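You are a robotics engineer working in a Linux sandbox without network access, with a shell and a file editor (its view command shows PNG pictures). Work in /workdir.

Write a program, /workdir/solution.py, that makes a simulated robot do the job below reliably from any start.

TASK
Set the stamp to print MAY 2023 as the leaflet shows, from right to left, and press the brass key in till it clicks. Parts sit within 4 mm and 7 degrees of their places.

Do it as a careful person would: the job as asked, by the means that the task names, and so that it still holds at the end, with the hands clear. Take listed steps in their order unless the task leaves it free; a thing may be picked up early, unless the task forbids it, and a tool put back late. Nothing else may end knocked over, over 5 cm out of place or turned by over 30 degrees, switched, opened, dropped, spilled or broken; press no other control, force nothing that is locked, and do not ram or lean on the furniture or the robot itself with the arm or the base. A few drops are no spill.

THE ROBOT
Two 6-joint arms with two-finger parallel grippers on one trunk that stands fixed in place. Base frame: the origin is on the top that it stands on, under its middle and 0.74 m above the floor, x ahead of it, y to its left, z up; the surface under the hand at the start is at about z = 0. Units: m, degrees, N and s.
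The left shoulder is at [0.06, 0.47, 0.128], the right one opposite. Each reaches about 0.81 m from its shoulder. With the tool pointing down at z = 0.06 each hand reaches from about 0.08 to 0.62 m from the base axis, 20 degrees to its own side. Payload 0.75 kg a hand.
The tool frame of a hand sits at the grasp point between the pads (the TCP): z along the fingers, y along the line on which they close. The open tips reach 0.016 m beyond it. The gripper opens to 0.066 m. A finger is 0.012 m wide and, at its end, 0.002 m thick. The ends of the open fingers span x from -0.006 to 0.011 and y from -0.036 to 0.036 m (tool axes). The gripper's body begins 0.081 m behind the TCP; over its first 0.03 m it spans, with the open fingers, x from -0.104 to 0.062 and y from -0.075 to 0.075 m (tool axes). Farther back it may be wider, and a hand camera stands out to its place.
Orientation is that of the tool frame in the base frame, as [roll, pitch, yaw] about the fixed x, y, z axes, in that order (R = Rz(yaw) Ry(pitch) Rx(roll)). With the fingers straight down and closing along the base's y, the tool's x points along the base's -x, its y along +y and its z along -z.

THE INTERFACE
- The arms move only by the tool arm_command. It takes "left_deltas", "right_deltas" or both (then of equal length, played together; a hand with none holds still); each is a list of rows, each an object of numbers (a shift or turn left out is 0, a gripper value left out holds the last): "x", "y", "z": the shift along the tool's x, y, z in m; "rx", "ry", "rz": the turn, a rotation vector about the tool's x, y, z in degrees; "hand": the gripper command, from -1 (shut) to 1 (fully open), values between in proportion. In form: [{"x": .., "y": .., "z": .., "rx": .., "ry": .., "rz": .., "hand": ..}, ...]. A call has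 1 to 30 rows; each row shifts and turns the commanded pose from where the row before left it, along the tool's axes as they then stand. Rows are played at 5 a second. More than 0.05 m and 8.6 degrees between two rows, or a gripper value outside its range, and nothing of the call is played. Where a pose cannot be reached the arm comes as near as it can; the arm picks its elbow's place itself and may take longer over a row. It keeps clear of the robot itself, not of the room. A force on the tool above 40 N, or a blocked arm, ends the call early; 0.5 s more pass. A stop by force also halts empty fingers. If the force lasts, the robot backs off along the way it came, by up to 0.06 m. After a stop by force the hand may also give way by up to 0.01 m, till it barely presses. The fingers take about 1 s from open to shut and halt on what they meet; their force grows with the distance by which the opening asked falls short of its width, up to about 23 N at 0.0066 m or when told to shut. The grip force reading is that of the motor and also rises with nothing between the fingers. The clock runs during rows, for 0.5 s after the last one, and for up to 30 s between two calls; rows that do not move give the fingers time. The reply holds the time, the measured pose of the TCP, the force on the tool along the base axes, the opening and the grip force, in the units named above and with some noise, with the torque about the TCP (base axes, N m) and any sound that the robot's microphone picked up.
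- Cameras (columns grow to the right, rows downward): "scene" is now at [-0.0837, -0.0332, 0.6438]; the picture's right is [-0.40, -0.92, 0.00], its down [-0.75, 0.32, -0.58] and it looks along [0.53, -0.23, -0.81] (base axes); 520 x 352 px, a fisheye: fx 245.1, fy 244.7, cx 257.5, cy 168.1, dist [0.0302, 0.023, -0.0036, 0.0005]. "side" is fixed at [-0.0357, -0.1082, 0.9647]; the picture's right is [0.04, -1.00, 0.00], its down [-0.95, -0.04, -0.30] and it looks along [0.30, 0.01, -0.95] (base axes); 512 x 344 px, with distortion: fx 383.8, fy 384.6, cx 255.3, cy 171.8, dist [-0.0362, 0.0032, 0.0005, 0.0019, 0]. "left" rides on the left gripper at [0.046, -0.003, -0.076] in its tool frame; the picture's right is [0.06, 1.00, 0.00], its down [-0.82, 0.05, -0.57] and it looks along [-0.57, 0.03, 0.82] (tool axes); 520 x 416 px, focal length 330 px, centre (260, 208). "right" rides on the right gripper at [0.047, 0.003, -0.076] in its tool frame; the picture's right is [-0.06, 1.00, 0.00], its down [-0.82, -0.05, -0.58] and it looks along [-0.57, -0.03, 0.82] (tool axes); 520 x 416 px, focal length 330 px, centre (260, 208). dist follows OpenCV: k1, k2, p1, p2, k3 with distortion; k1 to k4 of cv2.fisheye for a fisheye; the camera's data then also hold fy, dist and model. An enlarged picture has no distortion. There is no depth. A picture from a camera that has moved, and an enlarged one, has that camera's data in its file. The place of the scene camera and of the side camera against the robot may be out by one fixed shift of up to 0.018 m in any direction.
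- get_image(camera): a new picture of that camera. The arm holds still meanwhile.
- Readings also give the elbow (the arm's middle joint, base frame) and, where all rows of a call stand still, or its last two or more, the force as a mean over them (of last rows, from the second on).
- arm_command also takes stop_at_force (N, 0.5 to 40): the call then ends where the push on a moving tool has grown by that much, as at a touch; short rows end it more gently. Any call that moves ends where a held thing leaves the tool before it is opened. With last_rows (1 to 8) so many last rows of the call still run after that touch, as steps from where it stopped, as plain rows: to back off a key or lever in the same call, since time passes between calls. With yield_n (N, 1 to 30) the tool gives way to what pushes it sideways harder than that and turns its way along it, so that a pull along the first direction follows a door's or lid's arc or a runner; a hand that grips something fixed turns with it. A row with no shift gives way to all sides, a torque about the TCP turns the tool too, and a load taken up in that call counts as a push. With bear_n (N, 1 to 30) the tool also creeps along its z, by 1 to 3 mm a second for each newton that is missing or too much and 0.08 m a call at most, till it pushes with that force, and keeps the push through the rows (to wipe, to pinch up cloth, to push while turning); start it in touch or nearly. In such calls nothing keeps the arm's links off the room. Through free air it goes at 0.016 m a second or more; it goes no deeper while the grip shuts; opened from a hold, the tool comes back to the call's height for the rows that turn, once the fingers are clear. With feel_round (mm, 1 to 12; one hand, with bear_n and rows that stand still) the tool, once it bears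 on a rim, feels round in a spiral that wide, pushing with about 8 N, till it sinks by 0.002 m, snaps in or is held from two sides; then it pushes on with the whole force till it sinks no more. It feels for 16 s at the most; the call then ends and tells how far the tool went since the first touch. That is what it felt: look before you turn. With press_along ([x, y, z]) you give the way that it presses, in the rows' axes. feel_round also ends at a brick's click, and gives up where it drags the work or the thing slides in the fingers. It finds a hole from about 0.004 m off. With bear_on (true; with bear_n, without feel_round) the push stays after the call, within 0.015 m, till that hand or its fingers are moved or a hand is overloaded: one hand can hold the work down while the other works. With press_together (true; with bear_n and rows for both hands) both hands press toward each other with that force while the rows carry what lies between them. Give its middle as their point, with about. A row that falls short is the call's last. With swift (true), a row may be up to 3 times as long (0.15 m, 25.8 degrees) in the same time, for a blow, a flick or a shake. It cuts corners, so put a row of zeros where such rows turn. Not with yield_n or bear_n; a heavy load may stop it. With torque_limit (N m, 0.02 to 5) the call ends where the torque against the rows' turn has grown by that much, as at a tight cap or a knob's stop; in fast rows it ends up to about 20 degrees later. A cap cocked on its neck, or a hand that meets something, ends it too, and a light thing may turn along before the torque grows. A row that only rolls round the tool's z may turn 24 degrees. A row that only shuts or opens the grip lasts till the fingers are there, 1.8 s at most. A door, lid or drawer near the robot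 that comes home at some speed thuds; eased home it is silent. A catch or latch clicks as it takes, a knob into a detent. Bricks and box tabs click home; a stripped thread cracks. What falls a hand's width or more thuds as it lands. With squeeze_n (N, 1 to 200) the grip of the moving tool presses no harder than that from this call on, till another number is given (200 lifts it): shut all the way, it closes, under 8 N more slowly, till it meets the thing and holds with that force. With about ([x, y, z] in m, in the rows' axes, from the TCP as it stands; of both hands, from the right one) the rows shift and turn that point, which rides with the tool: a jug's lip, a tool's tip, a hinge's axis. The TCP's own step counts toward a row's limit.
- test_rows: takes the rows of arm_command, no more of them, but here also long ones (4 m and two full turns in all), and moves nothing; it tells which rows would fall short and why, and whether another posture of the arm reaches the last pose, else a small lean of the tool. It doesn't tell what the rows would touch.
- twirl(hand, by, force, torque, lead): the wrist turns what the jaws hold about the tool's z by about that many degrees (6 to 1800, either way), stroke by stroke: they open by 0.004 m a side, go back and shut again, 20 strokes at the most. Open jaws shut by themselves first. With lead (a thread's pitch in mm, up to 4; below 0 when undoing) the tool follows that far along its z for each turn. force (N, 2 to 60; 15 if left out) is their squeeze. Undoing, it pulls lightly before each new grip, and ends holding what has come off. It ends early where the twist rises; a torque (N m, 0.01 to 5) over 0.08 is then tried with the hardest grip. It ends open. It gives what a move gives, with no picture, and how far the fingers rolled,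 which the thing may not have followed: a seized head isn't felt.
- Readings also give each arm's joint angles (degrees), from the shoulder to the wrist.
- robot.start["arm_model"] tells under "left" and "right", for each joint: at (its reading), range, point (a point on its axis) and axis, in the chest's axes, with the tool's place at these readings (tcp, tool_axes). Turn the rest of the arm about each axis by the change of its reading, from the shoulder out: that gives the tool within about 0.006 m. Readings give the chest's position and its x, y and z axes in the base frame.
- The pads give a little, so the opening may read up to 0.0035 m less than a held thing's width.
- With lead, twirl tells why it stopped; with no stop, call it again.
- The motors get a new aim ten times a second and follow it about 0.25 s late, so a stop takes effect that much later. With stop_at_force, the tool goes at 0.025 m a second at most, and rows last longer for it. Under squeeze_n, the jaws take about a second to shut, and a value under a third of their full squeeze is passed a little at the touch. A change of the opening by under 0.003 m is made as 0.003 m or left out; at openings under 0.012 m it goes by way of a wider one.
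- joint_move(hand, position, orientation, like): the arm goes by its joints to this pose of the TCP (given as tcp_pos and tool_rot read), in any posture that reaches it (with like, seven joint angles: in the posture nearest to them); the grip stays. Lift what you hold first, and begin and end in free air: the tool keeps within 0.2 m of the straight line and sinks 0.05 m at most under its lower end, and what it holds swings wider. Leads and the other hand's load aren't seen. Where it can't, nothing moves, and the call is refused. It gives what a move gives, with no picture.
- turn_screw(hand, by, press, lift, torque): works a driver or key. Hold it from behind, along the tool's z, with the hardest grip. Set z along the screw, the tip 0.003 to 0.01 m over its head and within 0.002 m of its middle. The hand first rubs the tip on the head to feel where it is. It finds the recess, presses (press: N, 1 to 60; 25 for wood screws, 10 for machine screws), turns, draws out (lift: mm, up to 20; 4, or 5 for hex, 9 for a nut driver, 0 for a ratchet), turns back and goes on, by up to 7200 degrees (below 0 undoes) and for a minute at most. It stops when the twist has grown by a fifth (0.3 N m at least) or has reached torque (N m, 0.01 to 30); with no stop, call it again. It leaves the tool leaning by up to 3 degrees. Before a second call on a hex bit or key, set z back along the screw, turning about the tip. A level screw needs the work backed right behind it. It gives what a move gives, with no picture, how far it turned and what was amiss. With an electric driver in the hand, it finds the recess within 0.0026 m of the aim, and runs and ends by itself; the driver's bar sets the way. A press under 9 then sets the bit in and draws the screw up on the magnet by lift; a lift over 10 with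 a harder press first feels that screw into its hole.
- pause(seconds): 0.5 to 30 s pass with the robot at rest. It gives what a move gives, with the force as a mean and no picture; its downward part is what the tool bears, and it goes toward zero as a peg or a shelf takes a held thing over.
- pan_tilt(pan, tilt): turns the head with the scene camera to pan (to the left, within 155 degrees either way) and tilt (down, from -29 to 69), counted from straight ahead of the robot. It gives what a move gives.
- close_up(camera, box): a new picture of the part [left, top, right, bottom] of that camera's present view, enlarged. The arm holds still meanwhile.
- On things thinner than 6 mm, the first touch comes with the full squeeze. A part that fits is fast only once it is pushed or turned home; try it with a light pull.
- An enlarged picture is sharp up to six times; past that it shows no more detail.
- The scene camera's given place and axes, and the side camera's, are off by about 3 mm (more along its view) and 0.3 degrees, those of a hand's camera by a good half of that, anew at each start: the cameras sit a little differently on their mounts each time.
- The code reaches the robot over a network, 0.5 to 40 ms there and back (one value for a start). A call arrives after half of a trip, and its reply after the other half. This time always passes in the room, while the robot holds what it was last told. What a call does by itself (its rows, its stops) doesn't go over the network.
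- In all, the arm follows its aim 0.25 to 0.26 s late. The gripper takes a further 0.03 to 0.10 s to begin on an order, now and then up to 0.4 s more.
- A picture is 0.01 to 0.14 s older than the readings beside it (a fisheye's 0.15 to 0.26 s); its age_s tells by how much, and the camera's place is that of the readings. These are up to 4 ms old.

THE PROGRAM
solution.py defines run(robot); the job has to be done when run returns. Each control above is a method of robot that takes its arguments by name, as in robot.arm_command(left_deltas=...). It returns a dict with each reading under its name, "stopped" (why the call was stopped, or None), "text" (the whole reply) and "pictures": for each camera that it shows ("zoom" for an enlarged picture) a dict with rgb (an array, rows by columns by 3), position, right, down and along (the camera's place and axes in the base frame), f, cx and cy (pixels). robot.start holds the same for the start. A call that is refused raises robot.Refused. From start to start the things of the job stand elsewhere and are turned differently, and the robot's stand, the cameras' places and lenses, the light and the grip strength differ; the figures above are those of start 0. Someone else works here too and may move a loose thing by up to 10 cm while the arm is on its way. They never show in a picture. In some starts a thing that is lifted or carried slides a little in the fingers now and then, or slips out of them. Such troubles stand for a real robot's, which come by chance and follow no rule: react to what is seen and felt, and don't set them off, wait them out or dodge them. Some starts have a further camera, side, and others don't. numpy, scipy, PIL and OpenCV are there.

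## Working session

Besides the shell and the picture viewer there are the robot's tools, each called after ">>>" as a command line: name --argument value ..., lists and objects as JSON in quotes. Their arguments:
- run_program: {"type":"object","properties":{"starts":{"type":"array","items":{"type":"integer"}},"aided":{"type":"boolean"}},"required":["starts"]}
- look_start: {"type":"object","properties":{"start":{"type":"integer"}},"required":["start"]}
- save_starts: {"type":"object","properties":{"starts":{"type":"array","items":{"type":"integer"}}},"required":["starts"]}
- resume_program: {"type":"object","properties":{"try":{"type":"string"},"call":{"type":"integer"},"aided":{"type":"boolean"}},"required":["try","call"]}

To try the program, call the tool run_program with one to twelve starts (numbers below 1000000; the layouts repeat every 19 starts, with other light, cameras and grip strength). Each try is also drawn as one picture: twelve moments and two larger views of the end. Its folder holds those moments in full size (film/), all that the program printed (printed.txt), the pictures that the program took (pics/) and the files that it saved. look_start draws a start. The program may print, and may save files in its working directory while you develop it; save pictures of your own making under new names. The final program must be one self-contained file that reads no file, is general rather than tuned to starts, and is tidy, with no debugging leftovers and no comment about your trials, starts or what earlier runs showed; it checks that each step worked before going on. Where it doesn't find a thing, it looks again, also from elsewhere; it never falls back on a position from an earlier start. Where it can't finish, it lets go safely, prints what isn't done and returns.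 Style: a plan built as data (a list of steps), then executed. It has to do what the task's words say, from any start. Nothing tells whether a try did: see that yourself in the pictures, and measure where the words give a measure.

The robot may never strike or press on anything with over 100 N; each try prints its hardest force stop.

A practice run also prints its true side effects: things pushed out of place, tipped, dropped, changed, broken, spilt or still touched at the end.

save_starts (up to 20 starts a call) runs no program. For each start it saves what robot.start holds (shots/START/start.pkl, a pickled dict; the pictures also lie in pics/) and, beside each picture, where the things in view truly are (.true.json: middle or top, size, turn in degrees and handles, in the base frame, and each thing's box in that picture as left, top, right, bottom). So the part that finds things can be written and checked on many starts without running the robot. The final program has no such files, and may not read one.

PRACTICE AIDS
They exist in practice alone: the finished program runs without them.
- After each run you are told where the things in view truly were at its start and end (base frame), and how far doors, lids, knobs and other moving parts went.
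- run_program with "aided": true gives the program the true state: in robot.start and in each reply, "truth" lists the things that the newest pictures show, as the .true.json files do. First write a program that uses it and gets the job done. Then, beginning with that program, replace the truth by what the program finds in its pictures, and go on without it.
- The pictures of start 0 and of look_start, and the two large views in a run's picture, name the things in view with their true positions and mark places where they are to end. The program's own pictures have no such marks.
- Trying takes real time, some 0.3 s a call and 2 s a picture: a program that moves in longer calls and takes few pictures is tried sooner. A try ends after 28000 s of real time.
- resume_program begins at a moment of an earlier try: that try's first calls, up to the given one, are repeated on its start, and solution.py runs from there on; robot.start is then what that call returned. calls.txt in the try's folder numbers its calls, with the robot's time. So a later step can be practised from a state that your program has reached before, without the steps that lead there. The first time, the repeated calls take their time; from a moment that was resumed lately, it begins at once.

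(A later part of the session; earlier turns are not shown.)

```bash
cd /workdir/dev; cat p6_arm.py p7_plan.py
```

```text
# ---------------------------------------------------------------- the arms

JOINT_LOW = np.array([-76.3, -60, 8, -110, 12, -173]) * DEG
JOINT_HIGH = np.array([76.3, 80, 160, 110, 123, 173]) * DEG
JOINT_EASE = np.array([2.5, 10, 15, 30, 15, 10]) * DEG
COLUMN = ((0.094, 0.048, 0.029), (0.03, 0.095, 0.04))      # radius, height and berth of the arm's foot and waist
SAG = np.array([0, 1.15, 0.25, 0, 0, 0]) * DEG      # how far the joints hang below their command
# What the readings may be out by: the six joints, the shoulder's pose and the camera's pose on the hand.
FIRST_DOUBT = np.diag(np.r_[[2.5 * DEG] * 6, np.array([12, 12, 3]) * MM, [0.5 * DEG] * 3, [2 * MM] * 3, [0.25 * DEG] * 3] ** 2)
WOBBLE = spread(0.4, 0.1)
Sighting = namedtuple("Sighting", "joints camera weight")


class Setback(Exception):
    """Something went wrong that a fresh look and another attempt may mend."""


class Arm:
    """One arm in the bench frame. Each picture of its camera refines the model of its readings' errors."""

    def __init__(self, robot, side):
        self.robot, self.side = robot, side
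        model = robot.start["arm_model"][side]
        points = np.vstack([np.array(model["point"])[1::2], model["tcp"]])
        self.shoulder = pose(points[0] + robot.start["chest position"])
        self.links = np.linalg.norm(np.diff(points, axis=0), axis=1)
        self.note(robot.start)
        self.aim = self.joints
        self.mounts = [inverse(self.shoulder @ self.chain(self.joints)) @ camera_pose(robot.start["pictures"][side])]
        self.fingers = inverse(self.mounts[0]) @ TIP
        self.base, self.fix = np.eye(4), np.eye(4)
        self.errors, self.doubt, self.sightings, self.tint = np.zeros(18), FIRST_DOUBT, [], None

    # Kinematics

    def chain(self, joints):
        """The tool's pose from the shoulder."""
        q = np.moveaxis(joints, -1, 0)
        upper, fore, hand = (pose(length * Z) for length in self.links)
        return spin(2, q[0]) @ spin(1, q[1]) @ upper @ spin(1, q[2]) @ fore @ spin(2, q[3]) @ spin(1, q[4]) @ spin(2, q[5]) @ hand

    def solve(self, T):
        """The joints, elbow up, that give the tool this pose from the shoulder."""
        upper, fore, hand = self.links
        x, y, z = np.moveaxis(T[..., :3, 3] - hand * T[..., :3, 2], -1, 0)
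        elbow = np.arccos(np.clip((x * x + y * y + z * z - upper ** 2 - fore ** 2) / (2 * upper * fore), -1, 1))
        waist = np.arctan2(y, x)
        lift = np.arctan2(np.hypot(x, y), z) - np.arctan2(fore * np.sin(elbow), upper + fore * np.cos(elbow))
        W = spin(1, -lift - elbow) @ spin(2, -waist) @ T
        return np.stack([waist, lift, elbow, np.arctan2(W[..., 1, 2], W[..., 0, 2]),
                         np.arccos(np.clip(W[..., 2, 2], -1, 1)), np.arctan2(W[..., 2, 1], -W[..., 2, 0])], -1)

    @property
    def mount(self):
        first = self.mounts[0]
        return nudged(first, np.mean([twist_between(first, mount) for mount in self.mounts], 0))

    def ends(self, errors):
        """The true poses of the shoulder on the bench and of the camera on the hand."""
        return nudged(self.base @ self.shoulder, errors[6:12]), nudged(self.mounts[0], errors[12:])

    def camera_at(self, joints, errors):
        root, mount = self.ends(errors)
        return root @ self.chain(joints + errors[:6]) @ mount

    def tip_at(self, joints):
        return self.fix @ self.camera_at(joints, self.errors) @ self.fingers

    def joints_for(self, tips):
        root, mount = self.ends(self.errors)
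        return self.solve(inverse(self.fix @ root) @ tips @ inverse(mount @ self.fingers)) - self.errors[:6]

    def strain(self, tips):
        """The cost of these poses for nearing the joints' limits or the arm's own column."""
        joints = self.joints_for(tips)
        room = np.minimum(joints - JOINT_LOW, JOINT_HIGH - joints) / JOINT_EASE
        cost = 0.5 * penalty(room, 0, 1).sum(-1)
        folded = joints[..., 2] > 100 * DEG
        points = carry(self.chain(joints[folded] - SAG) @ TIP, np.vstack([BODY, finger_points(36 * MM, (0, 20))]))
        radius, z = np.hypot(points[..., 0], points[..., 1]), points[..., 2] + self.shoulder[2, 3]
        gaps = [np.hypot(np.maximum(radius - wide, 0), np.maximum(z - high, 0)) - berth for wide, high, berth in COLUMN]
        cost[folded] += 2 * penalty(np.min(gaps, (0, -1)), -6 * MM, 20 * MM)
        return cost

    @property
    def tip(self):
        return self.tip_at(self.joints)

    # Calibration

    def bench_seen(self, joints, cameras):
        """Where the model puts the bench for each true camera pose, as twists, and their slopes by the errors."""
        twists = []
        for errors in self.errors + np.vstack([np.zeros(18), 1e-5 * np.eye(18)]):
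            T = self.camera_at(joints, errors) @ inverse(cameras)
            twists.append(np.c_[T[:, :3, 3], turn_vector(T[:, :3, :3])])
        return twists[0], np.stack(twists[1:] - twists[0], -1) / 1e-5

    def calibrate(self):
        joints, cameras, weights = map(np.array, zip(*self.sightings))
        prior = inverse(FIRST_DOUBT)
        for _ in range(3):
            twists, slopes = self.bench_seen(joints, cameras)
            pull = np.swapaxes(slopes, 1, 2) @ weights
            self.doubt = inverse(prior + (pull @ slopes).sum(0))
            self.errors = self.errors - self.doubt @ (prior @ self.errors + (pull @ twists[..., None]).sum(0)[:, 0])

    def see(self, screens=(), held=None):
        """A picture from the hand, placed by the edges of the bench. A held part is given in the tip frame."""
        picture = self.robot.get_image(camera=self.side)["pictures"][self.side]
        self.mounts.append(inverse(self.shoulder @ self.chain(self.joints)) @ camera_pose(picture))
        joints = self.solve(inverse(self.shoulder) @ camera_pose(picture) @ inverse(self.mount))
        view = View(picture, self.camera_at(joints, self.errors))
        if len(self.sightings) < 3 and self.opening > FULL_OPENING - MM:
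            self.find_fingers(picture)
        hide_fingers(view, view.T @ self.fingers, self.opening)
        if held:
            cover(view.blind, view, Box(view.T @ self.fingers @ held.T, held.size + 6 * MM))
        slopes = self.bench_seen(joints[None], view.T[None])[1][0]
        wobble = lever(-view.eye) @ WOBBLE @ lever(-view.eye).T
        fit = locate_bench(view, slopes @ self.doubt @ slopes.T + wobble, screens)
        view.T = inverse(fit.T) @ view.T
        if fit.support > 0.4:
            self.sightings.append(Sighting(joints, view.T, fit.information @ inverse(np.eye(6) + wobble @ fit.information)))
            self.calibrate()
            self.fix = view.T @ inverse(self.camera_at(joints, self.errors))
        self.joints = joints
        if self.tint is None:
            self.tint = slate_tint(view)
        return self.finish(picture)

    def finish(self, picture):
        view = View(picture, self.tip @ inverse(self.fingers))
        hide_fingers(view, self.tip, self.opening)
        if self.tint is not None:
            view.log -= self.tint
        return view

    def zoom(self, view, point, radius):
        """An enlargement of the picture just taken, round a point."""
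        half = radius * view.f / view.depth(point)
        middle = np.clip(view.project(point), half, view.size - half)
        box = [int(edge) for edge in np.r_[middle - half, middle + half]]
        return self.finish(self.robot.close_up(camera=self.side, box=box)["pictures"]["zoom"])

    def find_fingers(self, picture):
        """Measures where the open fingers end, as seen from the camera."""
        view, model = View(picture, inverse(self.fingers)), finger_model(self.opening)
        shift = view.T[:3, :2] @ best_shift(view, np.eye(4), model, 16) * view.depth(np.zeros(3)) / view.f
        fit = align([view], pose(shift), model, spread(2.5, 0.15), [6, 4, 3, 2, 2])
        if fit.support > 0.8:
            self.fingers = self.fingers @ fit.T

    # Motion

    def note(self, reply):
        turned = Rotation.from_euler("xyz", reply[self.side + "_tool_rot"], degrees=True).as_matrix()
        self.joints = self.solve(inverse(self.shoulder) @ pose(reply[self.side + "_tcp_pos"], turned))
        self.opening = reply[self.side + "_opening"]
        self.force = np.array(reply[self.side + "_contact_force"])
        self.reply = reply

    def rows(self, path):
        """The rows that take the command through these joint angles."""
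        poses = self.chain(np.vstack([self.aim, path]))
        steps = inverse(poses[:-1]) @ poses[1:]
        values = np.c_[steps[:, :3, 3], turn_vector(steps[:, :3, :3]) / DEG]
        return [dict(zip(("x", "y", "z", "rx", "ry", "rz"), row)) for row in values.tolist()]

    def command(self, rows, **options):
        self.note(self.robot.arm_command(**{self.side + "_deltas": rows}, **options))
        return self.reply["stopped"]

    def paced(self, path, stride):
        """A path of joint angles from the present command, cut into even rows that start and end gently."""
        path = np.vstack([self.aim, path])
        steps = np.array([list(row.values()) for row in self.rows(path[1:])])
        effort = np.maximum(np.linalg.norm(steps[:, :3], axis=1) / stride, np.linalg.norm(steps[:, 3:], axis=1) / 7.5)
        way = np.r_[0, np.cumsum(effort + 1e-9)]
        count = np.arange(int(way[-1] + 2.9) if way[-1] > 0.3 else 1)
        marks = np.cumsum(np.minimum(np.minimum(0.5 + 0.4 * count, 0.25 + 0.4 * count[::-1]), 1))
        return np.stack([np.interp(marks / marks[-1] * way[-1], way, angles) for angles in path.T], 1)

    def follow(self, path, stride):
        path = self.paced(path, stride)
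        for piece in np.array_split(path, -(-len(path) // 30)):
            stopped = self.command(self.rows(piece))
            self.aim = piece[-1]
            if stopped:
                self.back_off()
                raise Setback(f"the {self.side} arm was stopped: {stopped}")

    def shift(self, twist, stride=15 * MM):
        """Moves the command straight by as much as the tip is to move."""
        path = self.joints_for(np.array([nudged(self.tip, share * twist) for share in np.linspace(0, 1, 9)]))
        self.follow(path[1:] - path[0] + self.aim, stride)

    def rise(self, height=HOVER):
        self.shift(np.r_[0, 0, max(height - self.tip[2, 3], 0) + 10 * MM, 0, 0, 0], 25 * MM)

    def settle(self, goal, across=0.6 * MM, above=1 * MM, below=1.5 * MM, tries=12):
        """Brings the tip to a pose by the readings, from above. Tells whether it got there."""
        for attempt in range(tries + 1):
            miss = twist_between(self.tip, goal)
            if -above < miss[2] < below:
                miss[2] = 0
                if np.linalg.norm(miss[:2]) < across and np.linalg.norm(miss[3:]) < 1.2 * DEG:
                    return True
            if attempt < tries:
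                self.shift(0.85 * miss)
        return False

    def route(self, start, goal, terrain):
        """Commands for the joints from those at start to a pose, arching over what stands between."""
        tips = self.tip_at(np.linspace(start, self.joints_for(goal), 41))
        arch = np.sin(np.linspace(0, np.pi, 41)) ** 0.5
        lack = np.maximum((10 + 20 * arch) * MM - terrain.headroom(tips, LOADED_HAND), 0)
        lack = sliding_window_view(np.pad(lack, 4), 9).max(1)
        tips[:, 2, 3] += np.convolve(np.pad(lack, 2, "edge"), np.ones(5) / 5, "valid")
        return self.joints_for(np.concatenate([tips, goal[None]])) - SAG

    def travel(self, goal, terrain):
        self.follow(self.route(self.aim + SAG, goal, terrain), 40 * MM)

    def can_visit(self, goal, terrain, opening):
        """Asks the robot whether it can go over a pose and down to it."""
        path = np.vstack([self.route(self.aim + SAG, raised(goal), terrain)[::3], self.joints_for(goal) - SAG])
        rows = [dict(row, hand=grip_for(opening)) for row in self.rows(path)]
        return "every row is in reach" in self.robot.test_rows(**{self.side + "_deltas": rows})

    def open_to(self, opening):
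        """Opens or shuts the fingers."""
        self.command([{"hand": grip_for(opening)}])

    def go_by_joints(self, joints):
        T = self.shoulder @ self.chain(joints)
        angles = Rotation.from_matrix(T[:3, :3]).as_euler("xyz", degrees=True)
        self.note(self.robot.joint_move(hand=self.side, position=T[:3, 3].tolist(), orientation=angles.tolist()))
        self.aim = joints

    def back_off(self):
        """Lifts the hand after a call that did not run as commanded, and commands it afresh from there."""
        up = self.tip[2, :3] * np.clip(HOVER + 15 * MM - self.tip[2, 3], 10 * MM, 0.12) / 4
        self.command([dict(zip("xyz", up.tolist()))] * 4)
        self.go_by_joints(self.joints - SAG)

    @property
    def rest(self):
        """The joints at which the arm is out of the way."""
        return self.solve(inverse(self.shoulder) @ pose([0.28, np.copysign(0.44, self.shoulder[1, 3]), 0.27]) @ spin(1, np.pi))


# ---------------------------------------------------------------- choosing grips and places to regrip
# A grip is the pose of the hand's tip in the part's frame: one of the directions, shifted by one of the offsets.

LEANS, YAWS = np.arange(-55, 56, 5) * DEG, np.arange(0, 360, 15) * DEG
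HAND_POSES = spin(2, YAWS)[:, None] @ spin(1, np.pi + LEANS)
AXES = np.vstack([np.eye(3), -np.eye(3)])
DIRECTIONS = np.concatenate([pose(axes=next(R for R in SQUARE_TURNS if R[:, 1] @ axis > 0.5)) @ spin(1, np.arange(0, 360, 5) * DEG)
                             for axis in AXES])
OFFSETS = np.array([pose([x * MM, 0, z * MM]) for x in range(-7, 8) for z in np.arange(-7.5, 7, 1.5)])
RESTS = np.array([spin(2, YAWS) @ pose(axes=next(R for R in SQUARE_TURNS if R[2] @ axis > 0.5)) for axis in AXES])
ROW_TOP = FLOOR + BLOCK_HEIGHT + RELIEF
FINGER_OUTLINE = np.vstack([finger_section(back * MM, 0, 1)[[0, 3]] for back in range(0, 36, 2)])
TRANSFER = 2.5      # the cost of picking a part up once more
Choice = namedtuple("Choice", "cost arm grip opening")


def face_up(T):
    """Which of the axes of a part at rest points up."""
    return int(np.argmax(AXES @ T[2, :3]))


def hand_costs(arm, tips, terrain):
    """The cost of coming down to these poses, for all but the ends of the fingers."""
    lean = np.arccos(np.clip(-tips[..., 2, 2], -1, 1))
    cost = 0.4 * (lean / (45 * DEG)) ** 2 + np.maximum(arm.strain(tips), arm.strain(raised(tips)))
    return cost + penalty(terrain.headroom(tips, BODY), 4 * MM, 16 * MM)


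def hold_costs(size, grips):
    """The cost of grips for how little of the pads lies on the part, and how far from its middle."""
    backs, widths = np.meshgrid(np.arange(1, 26, 2) * MM, np.arange(-8, 11, 1.5) * MM)
    on_pad = (widths > -5.15 * MM - 0.15 * backs) & (widths < 5.15 * MM + 0.235 * backs)
    pad = np.stack([widths, 0 * backs, -backs], -1)[on_pad]
    touch = (np.abs(carry(np.float32(grips), np.float32(pad))) < size / 2).all(-1)
    middle = carry(grips, (touch @ pad / np.maximum(touch.sum(-1, keepdims=True), 1))[..., None, :])[..., 0, :]
    return 1.5 * penalty(3.0 * touch.sum(-1), 25, 170) + 0.3 * (np.linalg.norm(middle, axis=-1) / (8 * MM)) ** 2


def floor_room(size, up, grips):
    """How far the fingers' ends stay above the surface on which the part rests with this axis up."""
    return (carry(grips, FINGER_OUTLINE[:2]) @ up).min(-1) + np.abs(up) @ size / 2


def slot_room(tips, slot):
    """How far the fingers stay above the rails, and from the part on the right."""
    points = carry(tips, FINGER_OUTLINE)
    beside = np.maximum(points[..., 1] - slot.place[1] + slot.size[1] / 2, points[..., 2] - ROW_TOP - 2 * MM)
    return points[..., 2].min(-1) - RAIL_TOP, beside.min(-1)


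def usable(R):
    """Whether the fingers close level and point down steeply enough."""
    return (np.abs(R[..., 2, 1]) < 0.15) & (R[..., 2, 2] < -np.cos(LEANS[-1] + 2 * DEG))


def free_places(obstacles):
    """Places on the slate with room to set a part down, spread out."""
    places = grid(np.arange(-60, 125, 10) * MM, np.arange(-250, 255, 10) * MM, SLATE_TOP).reshape(-1, 3)
    room = np.minimum(np.min([box.distance(places + 5 * MM * Z) for box in obstacles], 0), 60 * MM)
    merit = np.where(room > 34 * MM, room - 0.1 * np.abs(places[:, 1]), -np.inf)
    chosen = []
    while len(chosen) < 18 and merit.max() > -np.inf:
        chosen.append(places[merit.argmax()])
        merit[np.linalg.norm(places - chosen[-1], axis=1) < 55 * MM] = -np.inf
    return np.array(chosen)


class Planner:
    """The cheapest way to get one part into its slot, by way of the slate where it has to be turned or handed over.

    A part goes into the slot only from standing upright, where its character can be read.
    """

    def __init__(self, arms, slot, terrain, obstacles):
        self.arms, self.slot, self.terrain, self.obstacles = arms, slot, terrain, obstacles
        size = slot.size
        flips = [np.eye(4), spin(2, np.pi), spin(0, np.pi), spin(1, np.pi)]
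        self.slots = slot.T @ np.array(flips[:4 if slot.name in PLAIN else 2 if slot.name == "0" else 1])
        self.upright = np.abs(AXES[:, 2]) > 0.5 if slot.name in PLAIN else AXES[:, 2] > 0.5
        self.grips = DIRECTIONS[:, None] @ OFFSETS
        self.hold = hold_costs(size, self.grips)
        self.floor = np.array([penalty(floor_room(size, up, self.grips), 1.5 * MM, 4.5 * MM) for up in AXES])
        self.insert = np.full((len(arms),) + self.hold.shape, np.inf)
        apt = (self.hold < np.inf) & usable(self.slots[:, None] @ DIRECTIONS).any(0)[:, None]
        self.insert[:, apt] = [self.insert_costs(arm, self.grips[apt], 1).min(0) for arm in arms]
        places = free_places(obstacles)
        self.rests = np.array([[shifted(rest, place + np.abs(up) @ size / 2 * Z) for up, rest in zip(AXES, RESTS)]
                               for place in places])
        R = (RESTS[:, :, None] @ DIRECTIONS)[..., :3, :3]
        yaw = np.round(np.arctan2(-R[..., 0, 1], R[..., 1, 1]) / YAWS[1]).astype(int) % len(YAWS)
        lean = np.clip(np.round((np.arctan2(R[..., 2, 0], -R[..., 2, 2]) - LEANS[0]) / (5 * DEG)), 0, len(LEANS) - 1).astype(int)
        tips = np.array([shifted(HAND_POSES, place + 6 * MM * Z) for place in places])
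        reach = np.array([np.where(usable(R), hand_costs(arm, tips, terrain)[:, yaw, lean], np.inf) for arm in arms])
        self.values = np.full(self.rests.shape[:3], np.inf)       # by place, face up and yaw
        for _ in range(4):
            stage = (reach + self.values[..., None]).min((1, 3))
            self.stage = (stage[..., None] + self.floor).min(1) + TRANSFER
            take = np.stack([self.grip_costs(face).min(-1) for face in range(6)], 1)
            self.values = (reach + take[:, None, :, None]).min((0, -1))

    def insert_costs(self, arm, grips, margin):
        """By pose of the slot and grip, the cost of setting the part; margin 1 leaves room for a grip that comes out amiss."""
        tips = self.slots[:, None] @ grips
        over, beside = slot_room(tips, self.slot)
        costs = penalty(over, (0.3 + 1.2 * margin) * MM, 4.5 * MM) + 1.5 * penalty(beside, (margin - 0.3) * MM, 3 * MM)
        good = (costs < np.inf) & usable(tips) & (np.abs(tips[..., 0, 1]) > 0.5)
        costs[good] += 2 * hand_costs(arm, shifted(tips[good], 2 * MM * margin * Y), self.terrain)
        return np.where(good, costs, np.inf)

    def grip_costs(self, face):
        """By arm, direction and offset, the cost from gripping a part that rests with this face up to the end."""
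        return self.hold + self.floor[face] + (np.minimum(self.stage, self.insert) if self.upright[face] else self.stage)

    def choices(self, part):
        """Ways to pick the part up, the best first, one for each arm and direction."""
        tips = part.T @ DIRECTIONS
        ways = np.flatnonzero(usable(tips))
        near = [box for box in self.obstacles + [SLATE] if box.distance(part.place) < 50 * MM
                and box.corners()[:, 2].max() > level_of(part.place) + MM]
        found = []
        for arm, costs in zip(self.arms, self.grip_costs(face_up(part.T))):
            for way, reach in zip(ways, hand_costs(arm, shifted(tips[ways], -2 * MM * Z), self.terrain)):
                found.append((reach + costs[way].min(), arm, way, costs[way]))
        ready = []
        for bound, arm, way, costs in sorted(found, key=lambda f: f[0]) + [(np.inf,) * 4]:
            ready.sort(key=lambda choice: choice.cost)
            while ready and ready[0].cost < bound:
                yield ready.pop(0)
            if bound == np.inf:
                return
            grips = self.grips[way, costs < np.inf]
            tips = part.T @ grips
            costs = costs[costs < np.inf] + hand_costs(arm, tips, self.terrain)
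            width = np.abs(DIRECTIONS[way, :3, 1]) @ part.size
            options = []
            for gap, extra in ((6 * MM, 0), (2.5 * MM, 0.4)):
                fingers = np.vstack([finger_points(width + 2 * g, (0, 3, 6, 10, 14, 19, 24, 30, 36)) for g in (0, gap)])
                room = np.min([box.distance(carry(tips, fingers)).min(-1) for box in near] + [np.ones(len(tips))], 0)
                total = costs + extra + 2 * penalty(room, 1 * MM, 6 * MM)
                options.append(Choice(total.min(), arm, grips[total.argmin()], width + 2 * gap))
            ready.append(min(options, key=lambda choice: choice.cost))

    def targets(self, arm, grip, may_insert):
        """Poses to which a part in this grip can go, the best first, and whether each is the slot."""
        rests = self.rests.reshape(-1, 4, 4)
        floor = np.array([penalty(floor_room(self.slot.size, up, grip), 0, 4.5 * MM) for up in AXES])
        stage = (self.values + floor[:, None]).ravel() + TRANSFER + np.linalg.norm(rests[:, :2, 3], axis=1)
        stage += np.where(usable(rests @ grip), hand_costs(arm, rests @ grip, self.terrain), np.inf)
        insert = np.where(may_insert, self.insert_costs(arm, grip[None], 0)[:, 0], np.inf)
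        poses, costs = np.concatenate([self.slots, rests]), np.r_[np.minimum(insert, np.where(insert < np.inf, TRANSFER, np.inf)), stage]
        return [(poses[i], i < len(self.slots)) for i in np.argsort(costs) if costs[i] < np.inf]


VIEW_POSES = (spin(2, YAWS)[:, None, None] @ spin(1, np.pi + np.array([-30, -15, 0, 15, 30]) * DEG)[:, None]
              @ spin(0, np.array([-30, -15, 0, 15, 30]) * DEG)).reshape(-1, 4, 4)


def viewpoints(arm, point, distance, terrain, wish):
    """Poses of the tip from which the camera sees a point between the open fingers, the best first."""
    tips = shifted(VIEW_POSES, point) @ pose([0.3 * distance, 0, -distance])
    costs = hand_costs(arm, tips, terrain) + penalty(terrain.headroom(tips, LOADED_HAND), 15 * MM, 30 * MM) + wish(tips)
    return [tips[i] for i in np.argsort(costs) if costs[i] < np.inf]
```

```bash
cd /workdir/dev; cat p8_job.py dbg.py lib.py build.py
```

```text
# ---------------------------------------------------------------- the job

NEAR_TILES = [(x, y) for x in (0.125, -0.065) for y in (0.27, 0.09, -0.09, -0.27)]
FAR_TILES = [(0.3, y) for y in (0.36, 0.18, 0, -0.18, -0.36)] + [(x, y) for x in (0.125, -0.065) for y in (0.45, -0.45)]
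# Where a hand looks to learn its errors: the point (y toward its own side), and the camera's heading and slope.
CALIBRATION_VIEWS = [((0.0, 0.03), 90, 20), ((0.04, 0.03), 20, 40), ((0.05, 0.06), -50, 15),
                     ((0.09, 0.22), -80, 40), ((0.0, 0.22), 170, 25), ((0.0, 0.05), 130, 45)]


class Failure(Exception):
    """The job cannot be finished."""


def sight_lines(arm, tips, point):
    """The directions in which the camera sees a point from these poses of the tip."""
    return unit(point - (tips @ inverse(arm.fingers))[:, :3, 3])


class Job:
    def __init__(self, robot):
        self.robot = robot
        self.arms = [Arm(robot, "right"), Arm(robot, "left")]
        self.active = None
        self.leaflet, self.loose, self.placed = [], [], []

    # What stands where

    @property
    def base(self):
        """The robot's base frame on the bench."""
        return np.mean([arm.ends(arm.errors)[0] @ inverse(arm.shoulder) for arm in self.arms], 0)

    def obstacles(self, but=None):
        parts = [part.box for part in self.loose + self.placed if part is not but]
        return [CRADLE, *HOLDER, *self.leaflet, *robot_boxes(self.base), *parts]

    def terrain(self, but=None):
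        return Terrain(self.obstacles(but) + [SLATE], self.base)

    def see(self, arm, held=None):
        return arm.see([part.box for part in self.loose + self.placed], held)

    def scene_view(self, point, half=42):
        """An enlargement of the head's fisheye picture round a point of the slate's level."""
        ray = unit(carry(inverse(self.head), [*point, SLATE_TOP]))
        middle = np.array([self.lens["cx"], self.lens["cy"]]) + self.lens["f"] * np.arccos(ray[2]) * unit(ray[:2])
        middle = np.clip(middle, half, np.array(self.lens["rgb"].shape[1::-1]) - half)
        box = [int(edge) for edge in np.r_[middle - half, middle + half]]
        return View(self.robot.close_up(camera="scene", box=box)["pictures"]["zoom"], self.head)

    def find_bench(self):
        """Finds the slate with the holder, and the leaflet behind them."""
        for arm in self.arms[::-1]:
            arm.go_by_joints(arm.rest)
        for pan, tilt in (0, 60), (-20, 52), (20, 52):
            self.robot.pan_tilt(pan=pan, tilt=tilt)
            self.lens = self.robot.get_image(camera="scene")["pictures"]["scene"]
            self.head = camera_pose(self.lens)
            overview = self.scene_view((0.28, 0.0), 160)
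            self.head = inverse(find_slate(overview)) @ self.head
            views = [self.scene_view(point) for point in NEAR_TILES]
            T = align(views, np.eye(4), bench_model(), spread(15, 1), [40, 20, 10, 5, 3, 2]).T
            fit = align(views, T, bench_model(rails=True), spread(15, 1), [2, 2])
            if fit.support > 0.5:
                break
        else:
            raise Failure("the slate with the holder is not to be seen")
        self.head = inverse(fit.T) @ self.head
        for view in views + [overview]:
            view.T = self.head
        self.tint = np.median([tint for tint in map(slate_tint, views) if tint is not None], 0)
        overview.log -= self.tint
        self.leaflet = [box for box in [find_leaflet(overview)] if box]
        base = self.head @ inverse(camera_pose(self.lens))
        middle = inverse(base)[:3, 3] * [1, 1, 0]
        for arm in self.arms:
            arm.base = spin(2, turn_vector(base[:3, :3])[2]) @ pose(-middle)

    def calibrate(self, side):
        """Lets a hand look at the bench from several sides, to learn how its readings are out."""
        arm = next(arm for arm in self.arms if arm.side == side)
        mirror = np.sign(arm.shoulder[1, 3])
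        for (x, y), heading, slope in CALIBRATION_VIEWS:
            point = np.array([x, mirror * y, 0.03])
            line = (spin(2, -mirror * heading * DEG) @ spin(1, -slope * DEG))[:3, :3] @ -Z
            self.look_at(arm, point, 0.115, lambda tips: 8 * (1 - sight_lines(arm, tips, point) @ line) - 3 * tips[:, 2, 2])
        if len(arm.sightings) < 3 or arm.tint is None:
            raise Failure(f"the {side} hand's camera does not find the bench")

    def survey(self, tiles=NEAR_TILES):
        """Finds the loose parts with the head's camera."""
        self.use(None)
        views = [self.scene_view(point) for point in tiles]
        for view in views:
            view.log -= self.tint
        self.loose = []
        self.loose = loose_parts(views, self.obstacles())

    # Moving about

    def use(self, arm):
        """Makes room for this arm by sending the other one to rest."""
        if self.active not in (None, arm):
            self.active.travel(self.active.tip_at(self.active.rest), self.terrain())
        self.active = arm

    def look_at(self, arm, point, distance, wish):
        self.use(arm)
        terrain = self.terrain()
        for tip in viewpoints(arm, point, distance, terrain, wish)[:20]:
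            if arm.can_visit(tip, terrain, FULL_OPENING):
                arm.travel(tip, terrain)
                if arm.opening < FULL_OPENING - MM:
                    arm.open_to(FULL_OPENING)
                return self.see(arm)
        raise Setback(f"the {arm.side} hand has no place to look from")

    def likeliest(self, name):
        """The loose part that is most likely the named one; the bench is searched again while there is none."""
        for tiles in (NEAR_TILES, NEAR_TILES + FAR_TILES, None):
            merits = [part.odds.get(name, -1) + 0.1 * part.upright + min(part.score - 0.35, 0) for part in self.loose]
            if merits and max(merits) > -0.3:
                return self.loose[np.argmax(merits)]
            if tiles:
                self.survey(tiles)
        raise Failure(f"no {name} is to be seen")

    def inspect(self, arm, part, near):
        """Reads a part afresh from close by, with the hand near a pose, and notes what is new round it."""
        joints = arm.joints_for(near)

        def wish(tips):
            end_on = np.abs(sight_lines(arm, tips, part.place) @ part.T[:3, 2])
            return 0.3 * np.linalg.norm(arm.joints_for(tips) - joints, axis=1) + 5 * np.maximum(0.55 - end_on, 0)
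        view = self.look_at(arm, part.place, 0.085, wish)
        self.loose.remove(part)
        seen = identify(arm.zoom(view, part.place, 42 * MM), part.place, 10 * MM, self.obstacles())
        if not seen or seen.score < 0.25:
            raise Setback(f"the {part.name} is not where it was")
        self.loose.append(seen)
        return seen

    # Handling a part

    def slot_for(self, name):
        """The named part in the next place of the row."""
        size = SIZES[name]
        right = -CHANNEL_END + sum(part.size[1] for part in self.placed)
        return Part(name, pose([0, right + size[1] / 2, FLOOR + size[2] / 2]))

    def planner(self, part):
        return Planner(self.arms, self.slot_for(part.name), self.terrain(part), self.obstacles(part))

    def pick(self, planner, part):
        """Picks a part up. Gives the arm, and the part in the frame of its tip."""
        for _, arm, grip, opening in itertools.islice(planner.choices(part), 30):
            self.use(arm)
            if arm.can_visit(part.T @ grip, planner.terrain, opening):
                break
        else:
            raise Failure(f"no hand can get at the {part.name}")
        arm.travel(raised(part.T @ grip), self.terrain())
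        arm.open_to(opening)
        arm.settle(shifted(part.T @ grip, 30 * MM * Z), 2 * MM, 6 * MM, 6 * MM)
        view = self.see(arm)
        screens = [SLATE] + planner.obstacles
        T = fit_resting(view, part.T, part.size, screens, 1.5)
        if edge_score(view, T, part.size, screens) < 0.1:
            raise Setback(f"the {part.name} is not where it was")
        part.T = T
        if not arm.settle(T @ grip, 0.8 * MM):
            arm.settle(T @ grip, 2 * MM, 2 * MM, 3 * MM, tries=0) or print("pick: loose settle")
        held = Part(part.name, inverse(arm.tip) @ T)
        arm.open_to(0)
        width = np.abs(grip[:3, 1]) @ part.size
        if not -5 * MM < arm.opening - width < 1.5 * MM:
            arm.open_to(opening)
            raise Setback(f"the fingers did not shut on the {part.name}")
        self.loose.remove(part)
        arm.rise()
        return arm, self.view_held(arm, between_pads(held))

    def view_held(self, arm, held):
        """Where a held part is in the fingers now."""
        view = self.see(arm, held)
        seen = fit_held(view, arm.tip, held)
        if arm.opening < 4 * MM:
            raise Setback(f"the {held.name} slipped out of the fingers")
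        return seen

    def put(self, planner, arm, held, may_insert):
        """Takes a held part to its slot or, if this grip will not do for that, to the slate. Tells whether it is set."""
        for attempt in range(5):
            grip = inverse(held.T)
            for T, is_slot in planner.targets(arm, grip, may_insert and attempt < 3)[:30]:
                if arm.can_visit(T @ grip, planner.terrain, arm.opening):
                    break
            else:
                raise Failure(f"there is no place for the {held.name}")
            arm.travel(raised(shifted(T @ grip, 8 * MM * is_slot * Y)), planner.terrain)
            done, held = (self.insert if is_slot else self.set_down)(planner, arm, held, T)
            if done:
                return is_slot
            arm.rise()
        raise Failure(f"the {held.name} cannot be put down")

    def let_go(self, arm, held):
        arm.open_to(np.abs(held.T[1, :3]) @ held.size + 10 * MM)
        arm.rise()

    def set_down(self, planner, arm, held, T):
        arm.settle(shifted(T @ inverse(held.T), 20 * MM * Z), 3 * MM, 6 * MM, 6 * MM)
        seen = self.view_held(arm, held)
        slid = twist_between(held.T, seen.T)
        if np.linalg.norm(slid[:3]) > 2 * MM or np.linalg.norm(slid[3:]) > 4 * DEG:
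            return False, seen
        arm.settle(T @ inverse(seen.T), 3 * MM, 0.7 * MM, 3 * MM, tries=4)
        part = Part(held.name, T, 1.0)
        part.odds = {held.name: 0}
        self.let_go(arm, held)
        self.loose.append(part)
        return True, seen

    def insert(self, planner, arm, held, T):
        """Lowers a held part into the channel a little to the left of its place, and slides it home."""
        free = CHANNEL_END - T[1, 3] - held.size[1] / 2
        gap = min(3 * MM, free / 2)

        def tip(left, up):
            return shifted(T, [0, left, up]) @ inverse(held.T)
        over = RAIL_TOP - FLOOR + 3 * MM
        arm.settle(tip(7 * MM, over + 20 * MM), 2 * MM, 5 * MM, 5 * MM)
        held = self.view_held(arm, held)
        if planner.insert_costs(arm, inverse(held.T)[None], 0).min() == np.inf:
            return False, held
        arm.settle(tip(4 * MM, over + 2 * MM), 1.2 * MM, 2 * MM, 3 * MM)
        held = self.view_held(arm, held)
        arm.settle(tip(gap, over), 0.5 * MM, 1 * MM, 3 * MM)
        for _ in range(3):
            miss = twist_between(arm.tip, tip(gap, 0))
            if miss[2] > -1 * MM:
                break
            arm.shift(miss, 5 * MM)
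        held = self.view_held(arm, held)
        if (arm.tip @ held.T)[2, 3] > T[2, 3] + 3.5 * MM:
            return False, held
        for _ in range(3):
            miss = twist_between(arm.tip, tip(-1.0 * MM, 0))
            arm.shift(miss * [0, 1, 0, 0, 0, 0], 3 * MM)
            if miss[1] > -1.3 * MM:
                break
        self.view_held(arm, held)
        self.let_go(arm, held)
        self.placed.append(Part(held.name, T))
        self.check_last(arm)
        return True, held

    def check_last(self, arm):
        part = self.placed[-1]
        view = self.see(arm)
        screens = self.obstacles(part)
        T = align([view], part.T, box_model(part.size, screens), spread([0.5, 2, 1.5], [1, 1, 1]), [6, 4, 2, 2]).T
        print("placed", part.name, twist_between(part.T, T) / [MM, MM, MM, DEG, DEG, DEG], edge_score(view, T, part.size, screens))

    def set_part(self, name):
        """Brings the named part into the next place of the row."""
        for _ in range(14):
            try:
                part = self.likeliest(name)
                choice = next(self.planner(part).choices(part), None)
                if choice is None:
                    raise Failure(f"no hand can get at the {name}")
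                part = self.inspect(choice.arm, part, part.T @ choice.grip)
                if part.name != name and (part.upright or part.odds.get(name, -1) < -0.3):
                    continue
                planner = self.planner(part)
                arm, held = self.pick(planner, part)
                if self.put(planner, arm, held, part.upright):
                    return
            except Setback as setback:
                print(f"{setback}; looking again")
                self.active.rise()
                self.survey()
        raise Failure(f"the {name} could not be set")

    def press_key(self):
        pass

    def finish(self):
        self.use(None)


def between_pads(held):
    """A part in the tip frame as the shutting fingers leave it: midway and square between them."""
    axis = held.T[:3, :3] @ AXES[np.argmax(AXES @ held.T[1, :3])]
    return Part(held.name, nudged(held.T, np.r_[0, -held.place[1], 0, np.cross(axis, Y)]))


PLAN = [
    ("find the holder", Job.find_bench),
    ("calibrate the left hand", Job.calibrate, "left"),
    ("calibrate the right hand", Job.calibrate, "right"),
    ("find the parts", Job.survey),
    *((f"set the {name}", Job.set_part, name) for name in ROW),
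    ("press the key in", Job.press_key),
    ("take the hands away", Job.finish),
]


def run(robot):
    job = Job(robot)
    for number, (title, step, *arguments) in enumerate(PLAN):
        try:
            step(job, *arguments)
        except (Failure, Setback, robot.Refused) as trouble:
            print(f"Stopped: {trouble}. Not done: {', '.join(title for title, *_ in PLAN[number:])}.")
            return
    print("The stamp is set to MAY 2023 and locked.")
import pickle,time,traceback
np.set_printoptions(precision=1,suppress=True,linewidth=200)
U6=np.array([1000]*3+[57.3]*3);LOG=[];STATE={'n':0,'t':0,'truth':None}
def say(*a): print(f"[{STATE['t']:.0f}s #{STATE['n']}]",*a)
class Spy:
    def __init__(s,r): s._r=r
    def __getattr__(s,k):
        f=getattr(s._r,k)
        if k in('start','Refused'): return f
        def g(**kw):
            r=f(**kw);STATE['n']+=1;STATE['t']=r.get('t',STATE['t'])
            if r.get('truth'): STATE['truth']=r['truth']
            if r.get('stopped'): say('STOPPED',r['stopped'])
            for key in r:
                if 'sound' in key or 'hear' in key: say('SOUND',key,r[key])
            return r
        return g
def wrap(owner,name,after):
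    f=getattr(owner,name) if owner else globals()[name]
    def g(*a,**k):
        n=STATE['n'];r=f(*a,**k);after(r,n,*a,**k);return r
    if owner: setattr(owner,name,g)
    else: globals()[name]=g
def _see(v,n,arm,screens=(),held=None):
    LOG.append(dict(n=STATE['n'],side=arm.side,T=v.T,tip=arm.tip,opening=arm.opening,held=held and (held.name,held.T),tint=arm.tint,screens=[(b.T,b.half) for b in screens]))
def _loc(f,n,view,cov,screens):
    d=twist_between(view.T,inverse(f.T)@view.T)*U6
    if f.support<.6 or abs(d[:3]).max()>1.5: say('  locate',round(f.support,2),d)
def _settle(ok,n,arm,goal,*a,**k):
    if STATE['n']-n>4 or not ok: say('  settle',ok,STATE['n']-n,twist_between(arm.tip,goal)*U6)
def _ins(p,n,job,arm,part,near): say('inspect',arm.side,part.name,'->',p.name,round(p.score,2),'up',p.T[2,:3],p.place*1e3,'moved',(p.place-part.place)*1e3,{k:round(float(v),2) for k,v in p.odds.items() if -.4<v<0})
def _held(p,n,view,tip,held):
    w=tip@p.T;LOG[-1]['fit']=p.T
    say('  held',p.name,round(p.score,2),'slid',twist_between(held.T,p.T)*U6,'at',w[:3,3]*1e3,'lean',round(np.arctan2(tip[2,0],-tip[2,2])/DEG))
def _open(r,n,arm,o):
    if o==0: say('  shut',arm.opening,arm.reply[arm.side+'_grasp_force'])
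wrap(Arm,'see',_see);wrap(None,'locate_bench',_loc);wrap(Arm,'settle',_settle);wrap(Job,'inspect',_ins);wrap(None,'fit_held',_held);wrap(Arm,'open_to',_open)
wrap(Arm,'can_visit',lambda ok,n,arm,goal,*a:ok or say('  cannot visit',arm.joints_for(goal)/DEG))
wrap(Job,'survey',lambda r,n,job,*a:say('survey',' '.join(f'{p.name}{"" if p.upright else "~"}({p.place[0]*1e3:.0f},{p.place[1]*1e3:.0f}|{p.score:.2f})' for p in job.loose)))
wrap(Job,'calibrate',lambda r,n,job,side:say('calibrated',side,job.active.errors[:6]/DEG,job.active.errors[6:12]*U6,twist_between(inverse(job.active.mounts[0])@TIP,job.active.fingers)*U6))
PLAN=[(t,getattr(Job,f.__name__),*a) for t,f,*a in PLAN]
_run=run
def run(robot):
    t=time.time()
    try: _run(Spy(robot))
    finally:
        pickle.dump(LOG,open('log.pkl','wb'));say('real',round(time.time()-t),'cpu',round(time.process_time()))
import glob as _g,pickle,os,sys,time
from util import load,data,mont,bgr
for _f in sorted(_g.glob('/workdir/dev/p[0-9]_*.py')): exec(compile(open(_f).read(),_f,'exec'))
np.set_printoptions(precision=2,suppress=True,linewidth=170)
U6=np.array([1000]*3+[57.3]*3)
RUNS=['010_start14','010_start17','010_start2','013_start0','013_start7','013_start9']
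def holder_of(d): return np.r_[np.array([t for t in d['truth'] if 'four' in t['name']][0]['centre'])[:2]-[0.03,0.235],0]
def tiles_of(d):
    V=[View(e['pic']) for e in d['D'] if e['tag']=='tile'];T=pose(holder_of(d))
    f=align(V,T,bench_model(),spread(15,1),[40,20,10,5,3,2]);f=align(V,f.T,bench_model(rails=True),spread(15,1),[2,2])
    for v in V: v.T=inverse(f.T)@v.T
    return V,f
def dots(im,P,col=(0,255,0),s=1,r=14):
    for p in np.reshape(P,(-1,2)):
        if abs(p).max()<5000: cv2.circle(im,tuple(np.round(((p+.5)*s-.5)*16).astype(int)),r,col,-1,cv2.LINE_AA,4)
    return im
def pic(v,s=1): return cv2.resize(v.rgb[:,:,::-1],None,fx=s,fy=s,interpolation=cv2.INTER_CUBIC).copy()
NAMES={'letter m':'M','letter a':'A','letter y':'Y','figure two':'2','figure zero':'0','figure three':'3','letter j':'J','letter n':'N','letter u':'U','figure four':'4','blank spacer':'spacer','locking key':'key'}
def name_of(t):
    for k,v in NAMES.items():
        if t['name'].startswith(k): return v
def draw_box(im,v,T,size,col=(0,255,0),s=1,r=10): return dots(im,v.trace(T,*box_model(np.array(size))(v,T))[2],col,s,r)
def crop(v,point,boxes,n=200,mm=32):
    c=v.project(point);s=n/2/(mm*MM*v.f/v.depth(point));M=np.c_[np.eye(2)*s,n/2-c*s]
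    im=cv2.warpAffine(v.rgb[:,:,::-1].copy(),M,(n,n),flags=cv2.INTER_CUBIC)
    for T,size,col in boxes: dots(im,v.trace(T,*box_model(np.array(size))(v,T))[2]*s+M[:,2],col,r=9)
    return im
def text(im,t,y=12): cv2.putText(im,t,(2,y),0,.42,(0,0,0),3);cv2.putText(im,t,(2,y),0,.42,(255,255,255),1);return im
import glob,sys
src=''.join(open(f).read() for f in sorted(glob.glob('/workdir/dev/p[0-9]_*.py')))
for f in sys.argv[1:]: src+='\n\n'+open('/workdir/dev/'+f).read()
open('/workdir/solution.py','w').write(src)
compile(src,'solution.py','exec')
```

```bash
cd /workdir; cat runs/019_start12/printed.txt | cut -c1-190; ls runs/019_start12/pics | wc -l
```

```text
[9s #16]   locate 0.95 [-11.1   1.6  -4.6   2.5   0.1  -0.3]
[18s #20]   locate 0.94 [-2.7 -0.8 -1.8  0.2 -0.2  0.2]
[38s #33] calibrated left [-0.2  0.3  0.4  1.9  0.5 -1.3] [-9.7 -1.1  0.1  0.1 -0.3 -0. ] [-0.6 -1.4  0.9  0.3  0.   0. ]
[45s #37]   locate 0.96 [-10.6   2.    8.    1.5   1.   -2.1]
[48s #40]   locate 0.9 [-4.2  3.8  0.4 -0.  -0.1 -0.2]
[55s #44]   locate 0.95 [ 6.5  1.6  2.8 -0.1  0.3  0. ]
[72s #54] calibrated right [-0.2  0.1 -0.6  1.5 -0.5  1.2] [-13.2  -0.2  -1.2   0.4   0.3  -0. ] [-0.4  1.2  5.   0.2 -0.  -0. ]
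[75s #63] survey 4(30,235|0.85) U(-30,235|1.38) Y(73,-131|1.23) N(29,-180|1.06) 3(19,-297|0.94) 2(77,-302|0.60) 0(-65,-296|0.88) 2(-75,224|0.87) J(90,-180|0.96) key~(-121,-171|0.66) A(96,1|0
[99s #67] inspect right M -> M 1.22 up [-0.  0.  1.] [ 62.7 -49.   26.4] moved [ 0.4 -1.2 -0. ] {}
[111s #78]   settle True 5 [-0.   0.4  0.6  0.  -0.   0.1]
[112s #79]   shut 0.0188 27.8
[114s #81]   held M 0.47 slid [-1.8 -0.1  0.9 -0.1  0.2  0.1] at [ 60.9 -49.4  89.1] lean 3
[121s #85]   held M 0.48 slid [ 1.3 -0.1 -1.8 -0.2 -1.7  0.3] at [  0.2 -48.8  85.1] lean 0
[125s #88]   held M 0.53 slid [ 0.1  0.  -0.1 -0.2  0.1  0.2] at [ -0.8 -53.6  62.6] lean 1
[133s #97]   settle True 9 [ 0.1  0.4 -0.7 -0.   0.2  0. ]
[135s #100]   held M 0.5 slid [-0.1  0.  -0.   0.1 -0.2  0. ] at [ -0.3 -53.6  47.3] lean 2
[139s #104]   held M 0.52 slid [-0.1 -0.   0.1  0.   0.   0. ] at [ -0.5 -57.1  47.1] lean 2
placed M [ 0.5  1.2  0.8 -0.3  0.2 -0. ] 0.6647325441414322
[147s #112] inspect right A -> A 1.0 up [ 0. -0.  1.] [96.2  1.  26.4] moved [ 0.4 -0.1 -0. ] {}
[161s #125]   settle True 7 [-0.4 -0.2  0.9  0.1  0.1 -0.1]
[162s #126]   shut 0.0188 27.6
[164s #128]   held A 0.4 slid [-0.7 -0.   4.9  0.1 -1.5 -0.2] at [ 97.    0.8 108.8] lean 0
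[170s #132]   held A 0.48 slid [ 0.  -0.2  0.2  0.   0.6  0. ] at [ -1.3 -30.6  82. ] lean 1
[175s #137]   held A 0.48 slid [ 0.2 -0.1 -0.5 -0.1 -0.   0.1] at [ -0.7 -33.4  63.6] lean 1
[180s #143]   held A 0.55 slid [-0.1 -0.   0.1  0.1 -0.2  0. ] at [  0.3 -34.2  48.3] lean 1
[182s #146]   held A 0.5 slid [-0.1  0.1  0.3 -0.  -0.  -0. ] at [  0.2 -38.4  44. ] lean 0
placed A [ 0.3  0.  -2.2 -0.9 -0.5  0.2] 0.5354120821436533
[194s #154] inspect right Y -> Y 0.94 up [-0. -0.  1.] [  73.4 -132.1   26.4] moved [ 0.8 -0.9 -0. ] {}
[204s #163]   shut 0.0188 28.3
[205s #165]   held Y 0.29 slid [-2.   0.1  0.5 -0.   0.7  0.1] at [  70.  -133.6   91.5] lean 1
[216s #170]   held Y 0.39 slid [ 0.1 -0.1  0.  -0.1  1.5  0.2] at [ -0.7 -11.9  81.1] lean 0
[218s #173]   held Y 0.41 slid [-0.  -0.   0.  -0.   0.1  0.1] at [ -0.1 -16.3  63. ] lean -2
[228s #185]   settle False 12 [-1.  -2.1  2.  -0.5  0.2  0. ]
[231s #189]   held Y 0.47 slid [ 1.4  0.1 -2.2 -0.  -4.  -0. ] at [  0.5 -15.5  53.3] lean -2
[238s #193]   held Y 0.46 slid [ 0.3 -0.3 -0.7  0.2 -0.3 -0.1] at [ -0.5 -19.4  47.8] lean -2
placed Y [ 0.2  1.7  1.3 -1.3  0.2 -0.2] 0.5862524246749863
[247s #201] inspect right spacer -> spacer 0.52 up [ 0. -0. -1.] [  21.2 -125.4   24.5] moved [-0.4 -0.8  0.5] {}
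[263s #212]   shut 0.0188 27.8
[265s #214]   held spacer 0.34 slid [-1.4  0.  -0.  -0.  -0.6  0.1] at [  17.9 -129.2   93.2] lean -11
[276s #220]   held spacer 0.37 slid [ 0.1 -0.   0.1  0.  -0.7 -0. ] at [ 0.   0.5 77.3] lean -9
[280s #225]   held spacer 0.48 slid [ 0.7 -0.1 -1.3  0.  -0.5  0. ] at [-0.4 -3.5 59.6] lean -9
[290s #237]   settle False 12 [ 1.3  0.6  2.5  0.4  0.  -0.2]
[292s #240]   held spacer 0.53 slid [ 0.4  0.1 -0.8 -0.  -0.4  0. ] at [-0.1 -3.5 48.6] lean -8
[296s #244]   held spacer 0.53 slid [ 0.   0.1 -0.  -0.1 -0.1  0. ] at [-0.6 -7.9 46.9] lean -8
placed spacer [ 0.5  2.5  1.5  1.1  0.  -0.5] 0.44487398217546587
[307s #252] inspect right 2 -> 2 0.74 up [ 0. -0.  1.] [  77.  -303.    12.4] moved [ 0.5 -1.2 -0. ] {'3': -0.36}
[324s #270]   settle True 12 [ 0.8  0.2  1.4  0.1 -0.3 -0. ]
[325s #271]   shut 0.0188 27.9
[327s #273]   held 2 0.34 slid [-3.  -0.1  5.7  0.   1.6 -0.1] at [  74.4 -301.1   99.4] lean -4
[336s #278]   held 2 0.35 slid [ 0.5  0.1 -0.5 -0.  -2.1 -0. ] at [ 0.1 12.2 82.9] lean -6
[341s #283]   held 2 0.41 slid [  1.5   0.    9.    0.  -26.2   0.1] at [-0.7  8.2 53.8] lean -4
[350s #289]   held 2 0.51 slid [-0.5  0.   1.4  0.  -0.   0.1] at [-0.2  6.1 51.6] lean 22
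[353s #292]   held 2 0.48 slid [-0.2 -0.1  0.4 -0.   0.  -0. ] at [-1.   4.  48.4] lean 22
placed 2 [ 0.1  0.6 -0.4 -0.   0.1  0. ] 0.2242286337848486
[363s #300] inspect right 0 -> 0 1.0 up [-0. -0.  1.] [ -63.9 -297.8   12.4] moved [ 0.8 -2.1 -0. ] {}
[373s #309]   shut 0.0188 27.6
[375s #311]   held 0 0.39 slid [-2.1  0.   1.1  0.  -0.2 -0.1] at [ -67.2 -299.8   99.4] lean -3
[384s #316]   held 0 0.4 slid [ 1.9 -0.  -3.6 -0.  -2.2  0. ] at [ 0.4 27.3 82.8] lean -5
[389s #320]   held 0 0.45 slid [ 0.1  0.1 -0.1 -0.1 -0.1  0.1] at [-1.2 21.9 61.8] lean -2
[399s #332]   settle False 12 [-0.6 -1.  -2.3 -0.4  0.3  0. ]
[400s #334]   held 0 0.39 slid [ 0.1 -0.2 -0.3  0.2 -0.3 -0.1] at [-0.6 21.4 50.7] lean -2
[404s #338]   held 0 0.44 slid [-0.1 -0.2  0.2  0.1 -0.   0. ] at [-0.9 17.6 48.7] lean -2
placed 0 [ 0.2 -1.   0.7 -0.  -0.  -0.2] 0.09111496407728119
[418s #346] inspect left 2 -> 2 0.83 up [-0. -0.  1.] [-75.2 224.6  26.4] moved [ 0.1  0.5 -0. ] {}
[429s #355]   shut 0.019 28.0
[431s #357]   held 2 0.32 slid [-0.8  0.2  2.6 -0.2 -1.3  0.3] at [-80.3 228.5  93.9] lean -7
[440s #363]   held 2 0.35 slid [ 0.7 -0.  -0.8 -0.1 -0.1  0.2] at [-1.1 38.7 82.3] lean -4
[443s #366]   held 2 0.43 slid [ 0.3 -0.1 -0.6 -0.1 -0.   0.3] at [ 0.3 36.5 62.4] lean -3
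[449s #374]   settle True 8 [ 0.3  0.1  2.3 -0.1  0.  -0.1]
[452s #377]   held 2 0.47 slid [ 0.2  0.  -0.7 -0.1 -0.3  0.2] at [ 0.1 34.6 51. ] lean -4
[456s #381]   held 2 0.42 slid [-0.3 -0.   0.8 -0.   0.1 -0. ] at [ 0.6 31.  45.5] lean -3
placed 2 [ 0.2  1.1 -0.8 -0.4  0.8  0.3] 0.6097633775767158
[467s #390] inspect right 3 -> 3 0.79 up [ 0. -0.  1.] [  19.7 -296.8   12.4] moved [ 0.4  0.3 -0. ] {'J': -0.25}
[478s #399]   shut 0.0188 28.0
[480s #401]   held 3 0.32 slid [ 0.6 -0.2 -1.3  0.2 -2.3 -0.3] at [  15.  -299.2   97.8] lean -6
[488s #406]   held 3 0.39 slid [ 0.7  0.1 -1.6 -0.1 -0.1  0. ] at [-0.3 53.8 82.2] lean -3
[497s #414]   settle True 8 [-0.1  0.7  2.3  0.4 -0.   0. ]
[497s #415]   held 3 0.4 slid [-0.   0.  -0.1 -0.  -0.2 -0. ] at [-0.1 47.7 60.4] lean -3
[499s #417]   held 3 0.42 slid [-0.3 -0.2  0.5  0.2 -0.1 -0.1] at [-0.1 49.5 50.1] lean -2
[502s #421]   held 3 0.43 slid [-0.  -0.2  0.1  0.2 -0.1 -0.1] at [-0.9 44.1 48.7] lean -2
placed 3 [-0.3 -0.5 -0.3 -0.2 -0.3 -0.1] 0.17116611914765686
[516s #430] inspect left key -> key 0.77 up [-0. -1.  0.] [-120.1 -170.     7. ] moved [ 0.5  0.5 -0. ] {}
[537s #440]   shut 0.019 27.4
[538s #442]   locate 0.0 [0. 0. 0. 0. 0. 0.]
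[538s #442]   held key 0.5 slid [-1.7 -0.1 -0.7  0.1 -1.5 -0.1] at [-125.4 -173.5   98.1] lean -46
[548s #447]   held key 0.6 slid [-0.9 -0.1  2.1 -0.  -0.7 -0. ] at [   0.4 -129.6   46.3] lean 48
[555s #453]   held key 0.6 slid [-0.  -0.   0.1 -0.   0.  -0. ] at [   0.6 -128.5   47.6] lean 47
[570s #463] inspect right key -> key 0.37 up [-0.  0. -1.] [  -1.7 -131.6   24.5] moved [-1.7 -1.6 -0. ] {}
[585s #472]   shut 0.019 28.0
[587s #474]   held key 0.55 slid [-1.5 -0.1  2.4  0.  -0.8  0. ] at [  -5.4 -136.6   88.4] lean -2
[601s #480]   held key 0.41 slid [ 0.2 -0.1 -0.7  0.1  3.5 -0. ] at [ 0.1 65.4 75.9] lean 0
[603s #483]   held key 0.47 slid [-0.4 -0.2  0.8 -0.   0.4  0. ] at [-0.9 61.1 61.4] lean -3
[609s #489]   held key 0.5 slid [-0.5 -0.1 -0.3 -0.  -2.5  0. ] at [-0.  57.9 48.2] lean -3
[610s #491]   held key 0.53 slid [-0.1  0.  -1.3  0.1 -3.2  0. ] at [-0.3 57.  45.8] lean -3
placed key [ 0.4  0.9  1.1 -0.3 -0.1 -0.3] 0.6251106036374289
The stamp is set to MAY 2023 and locked.
[617s #495] real 905 cpu 93
242
```

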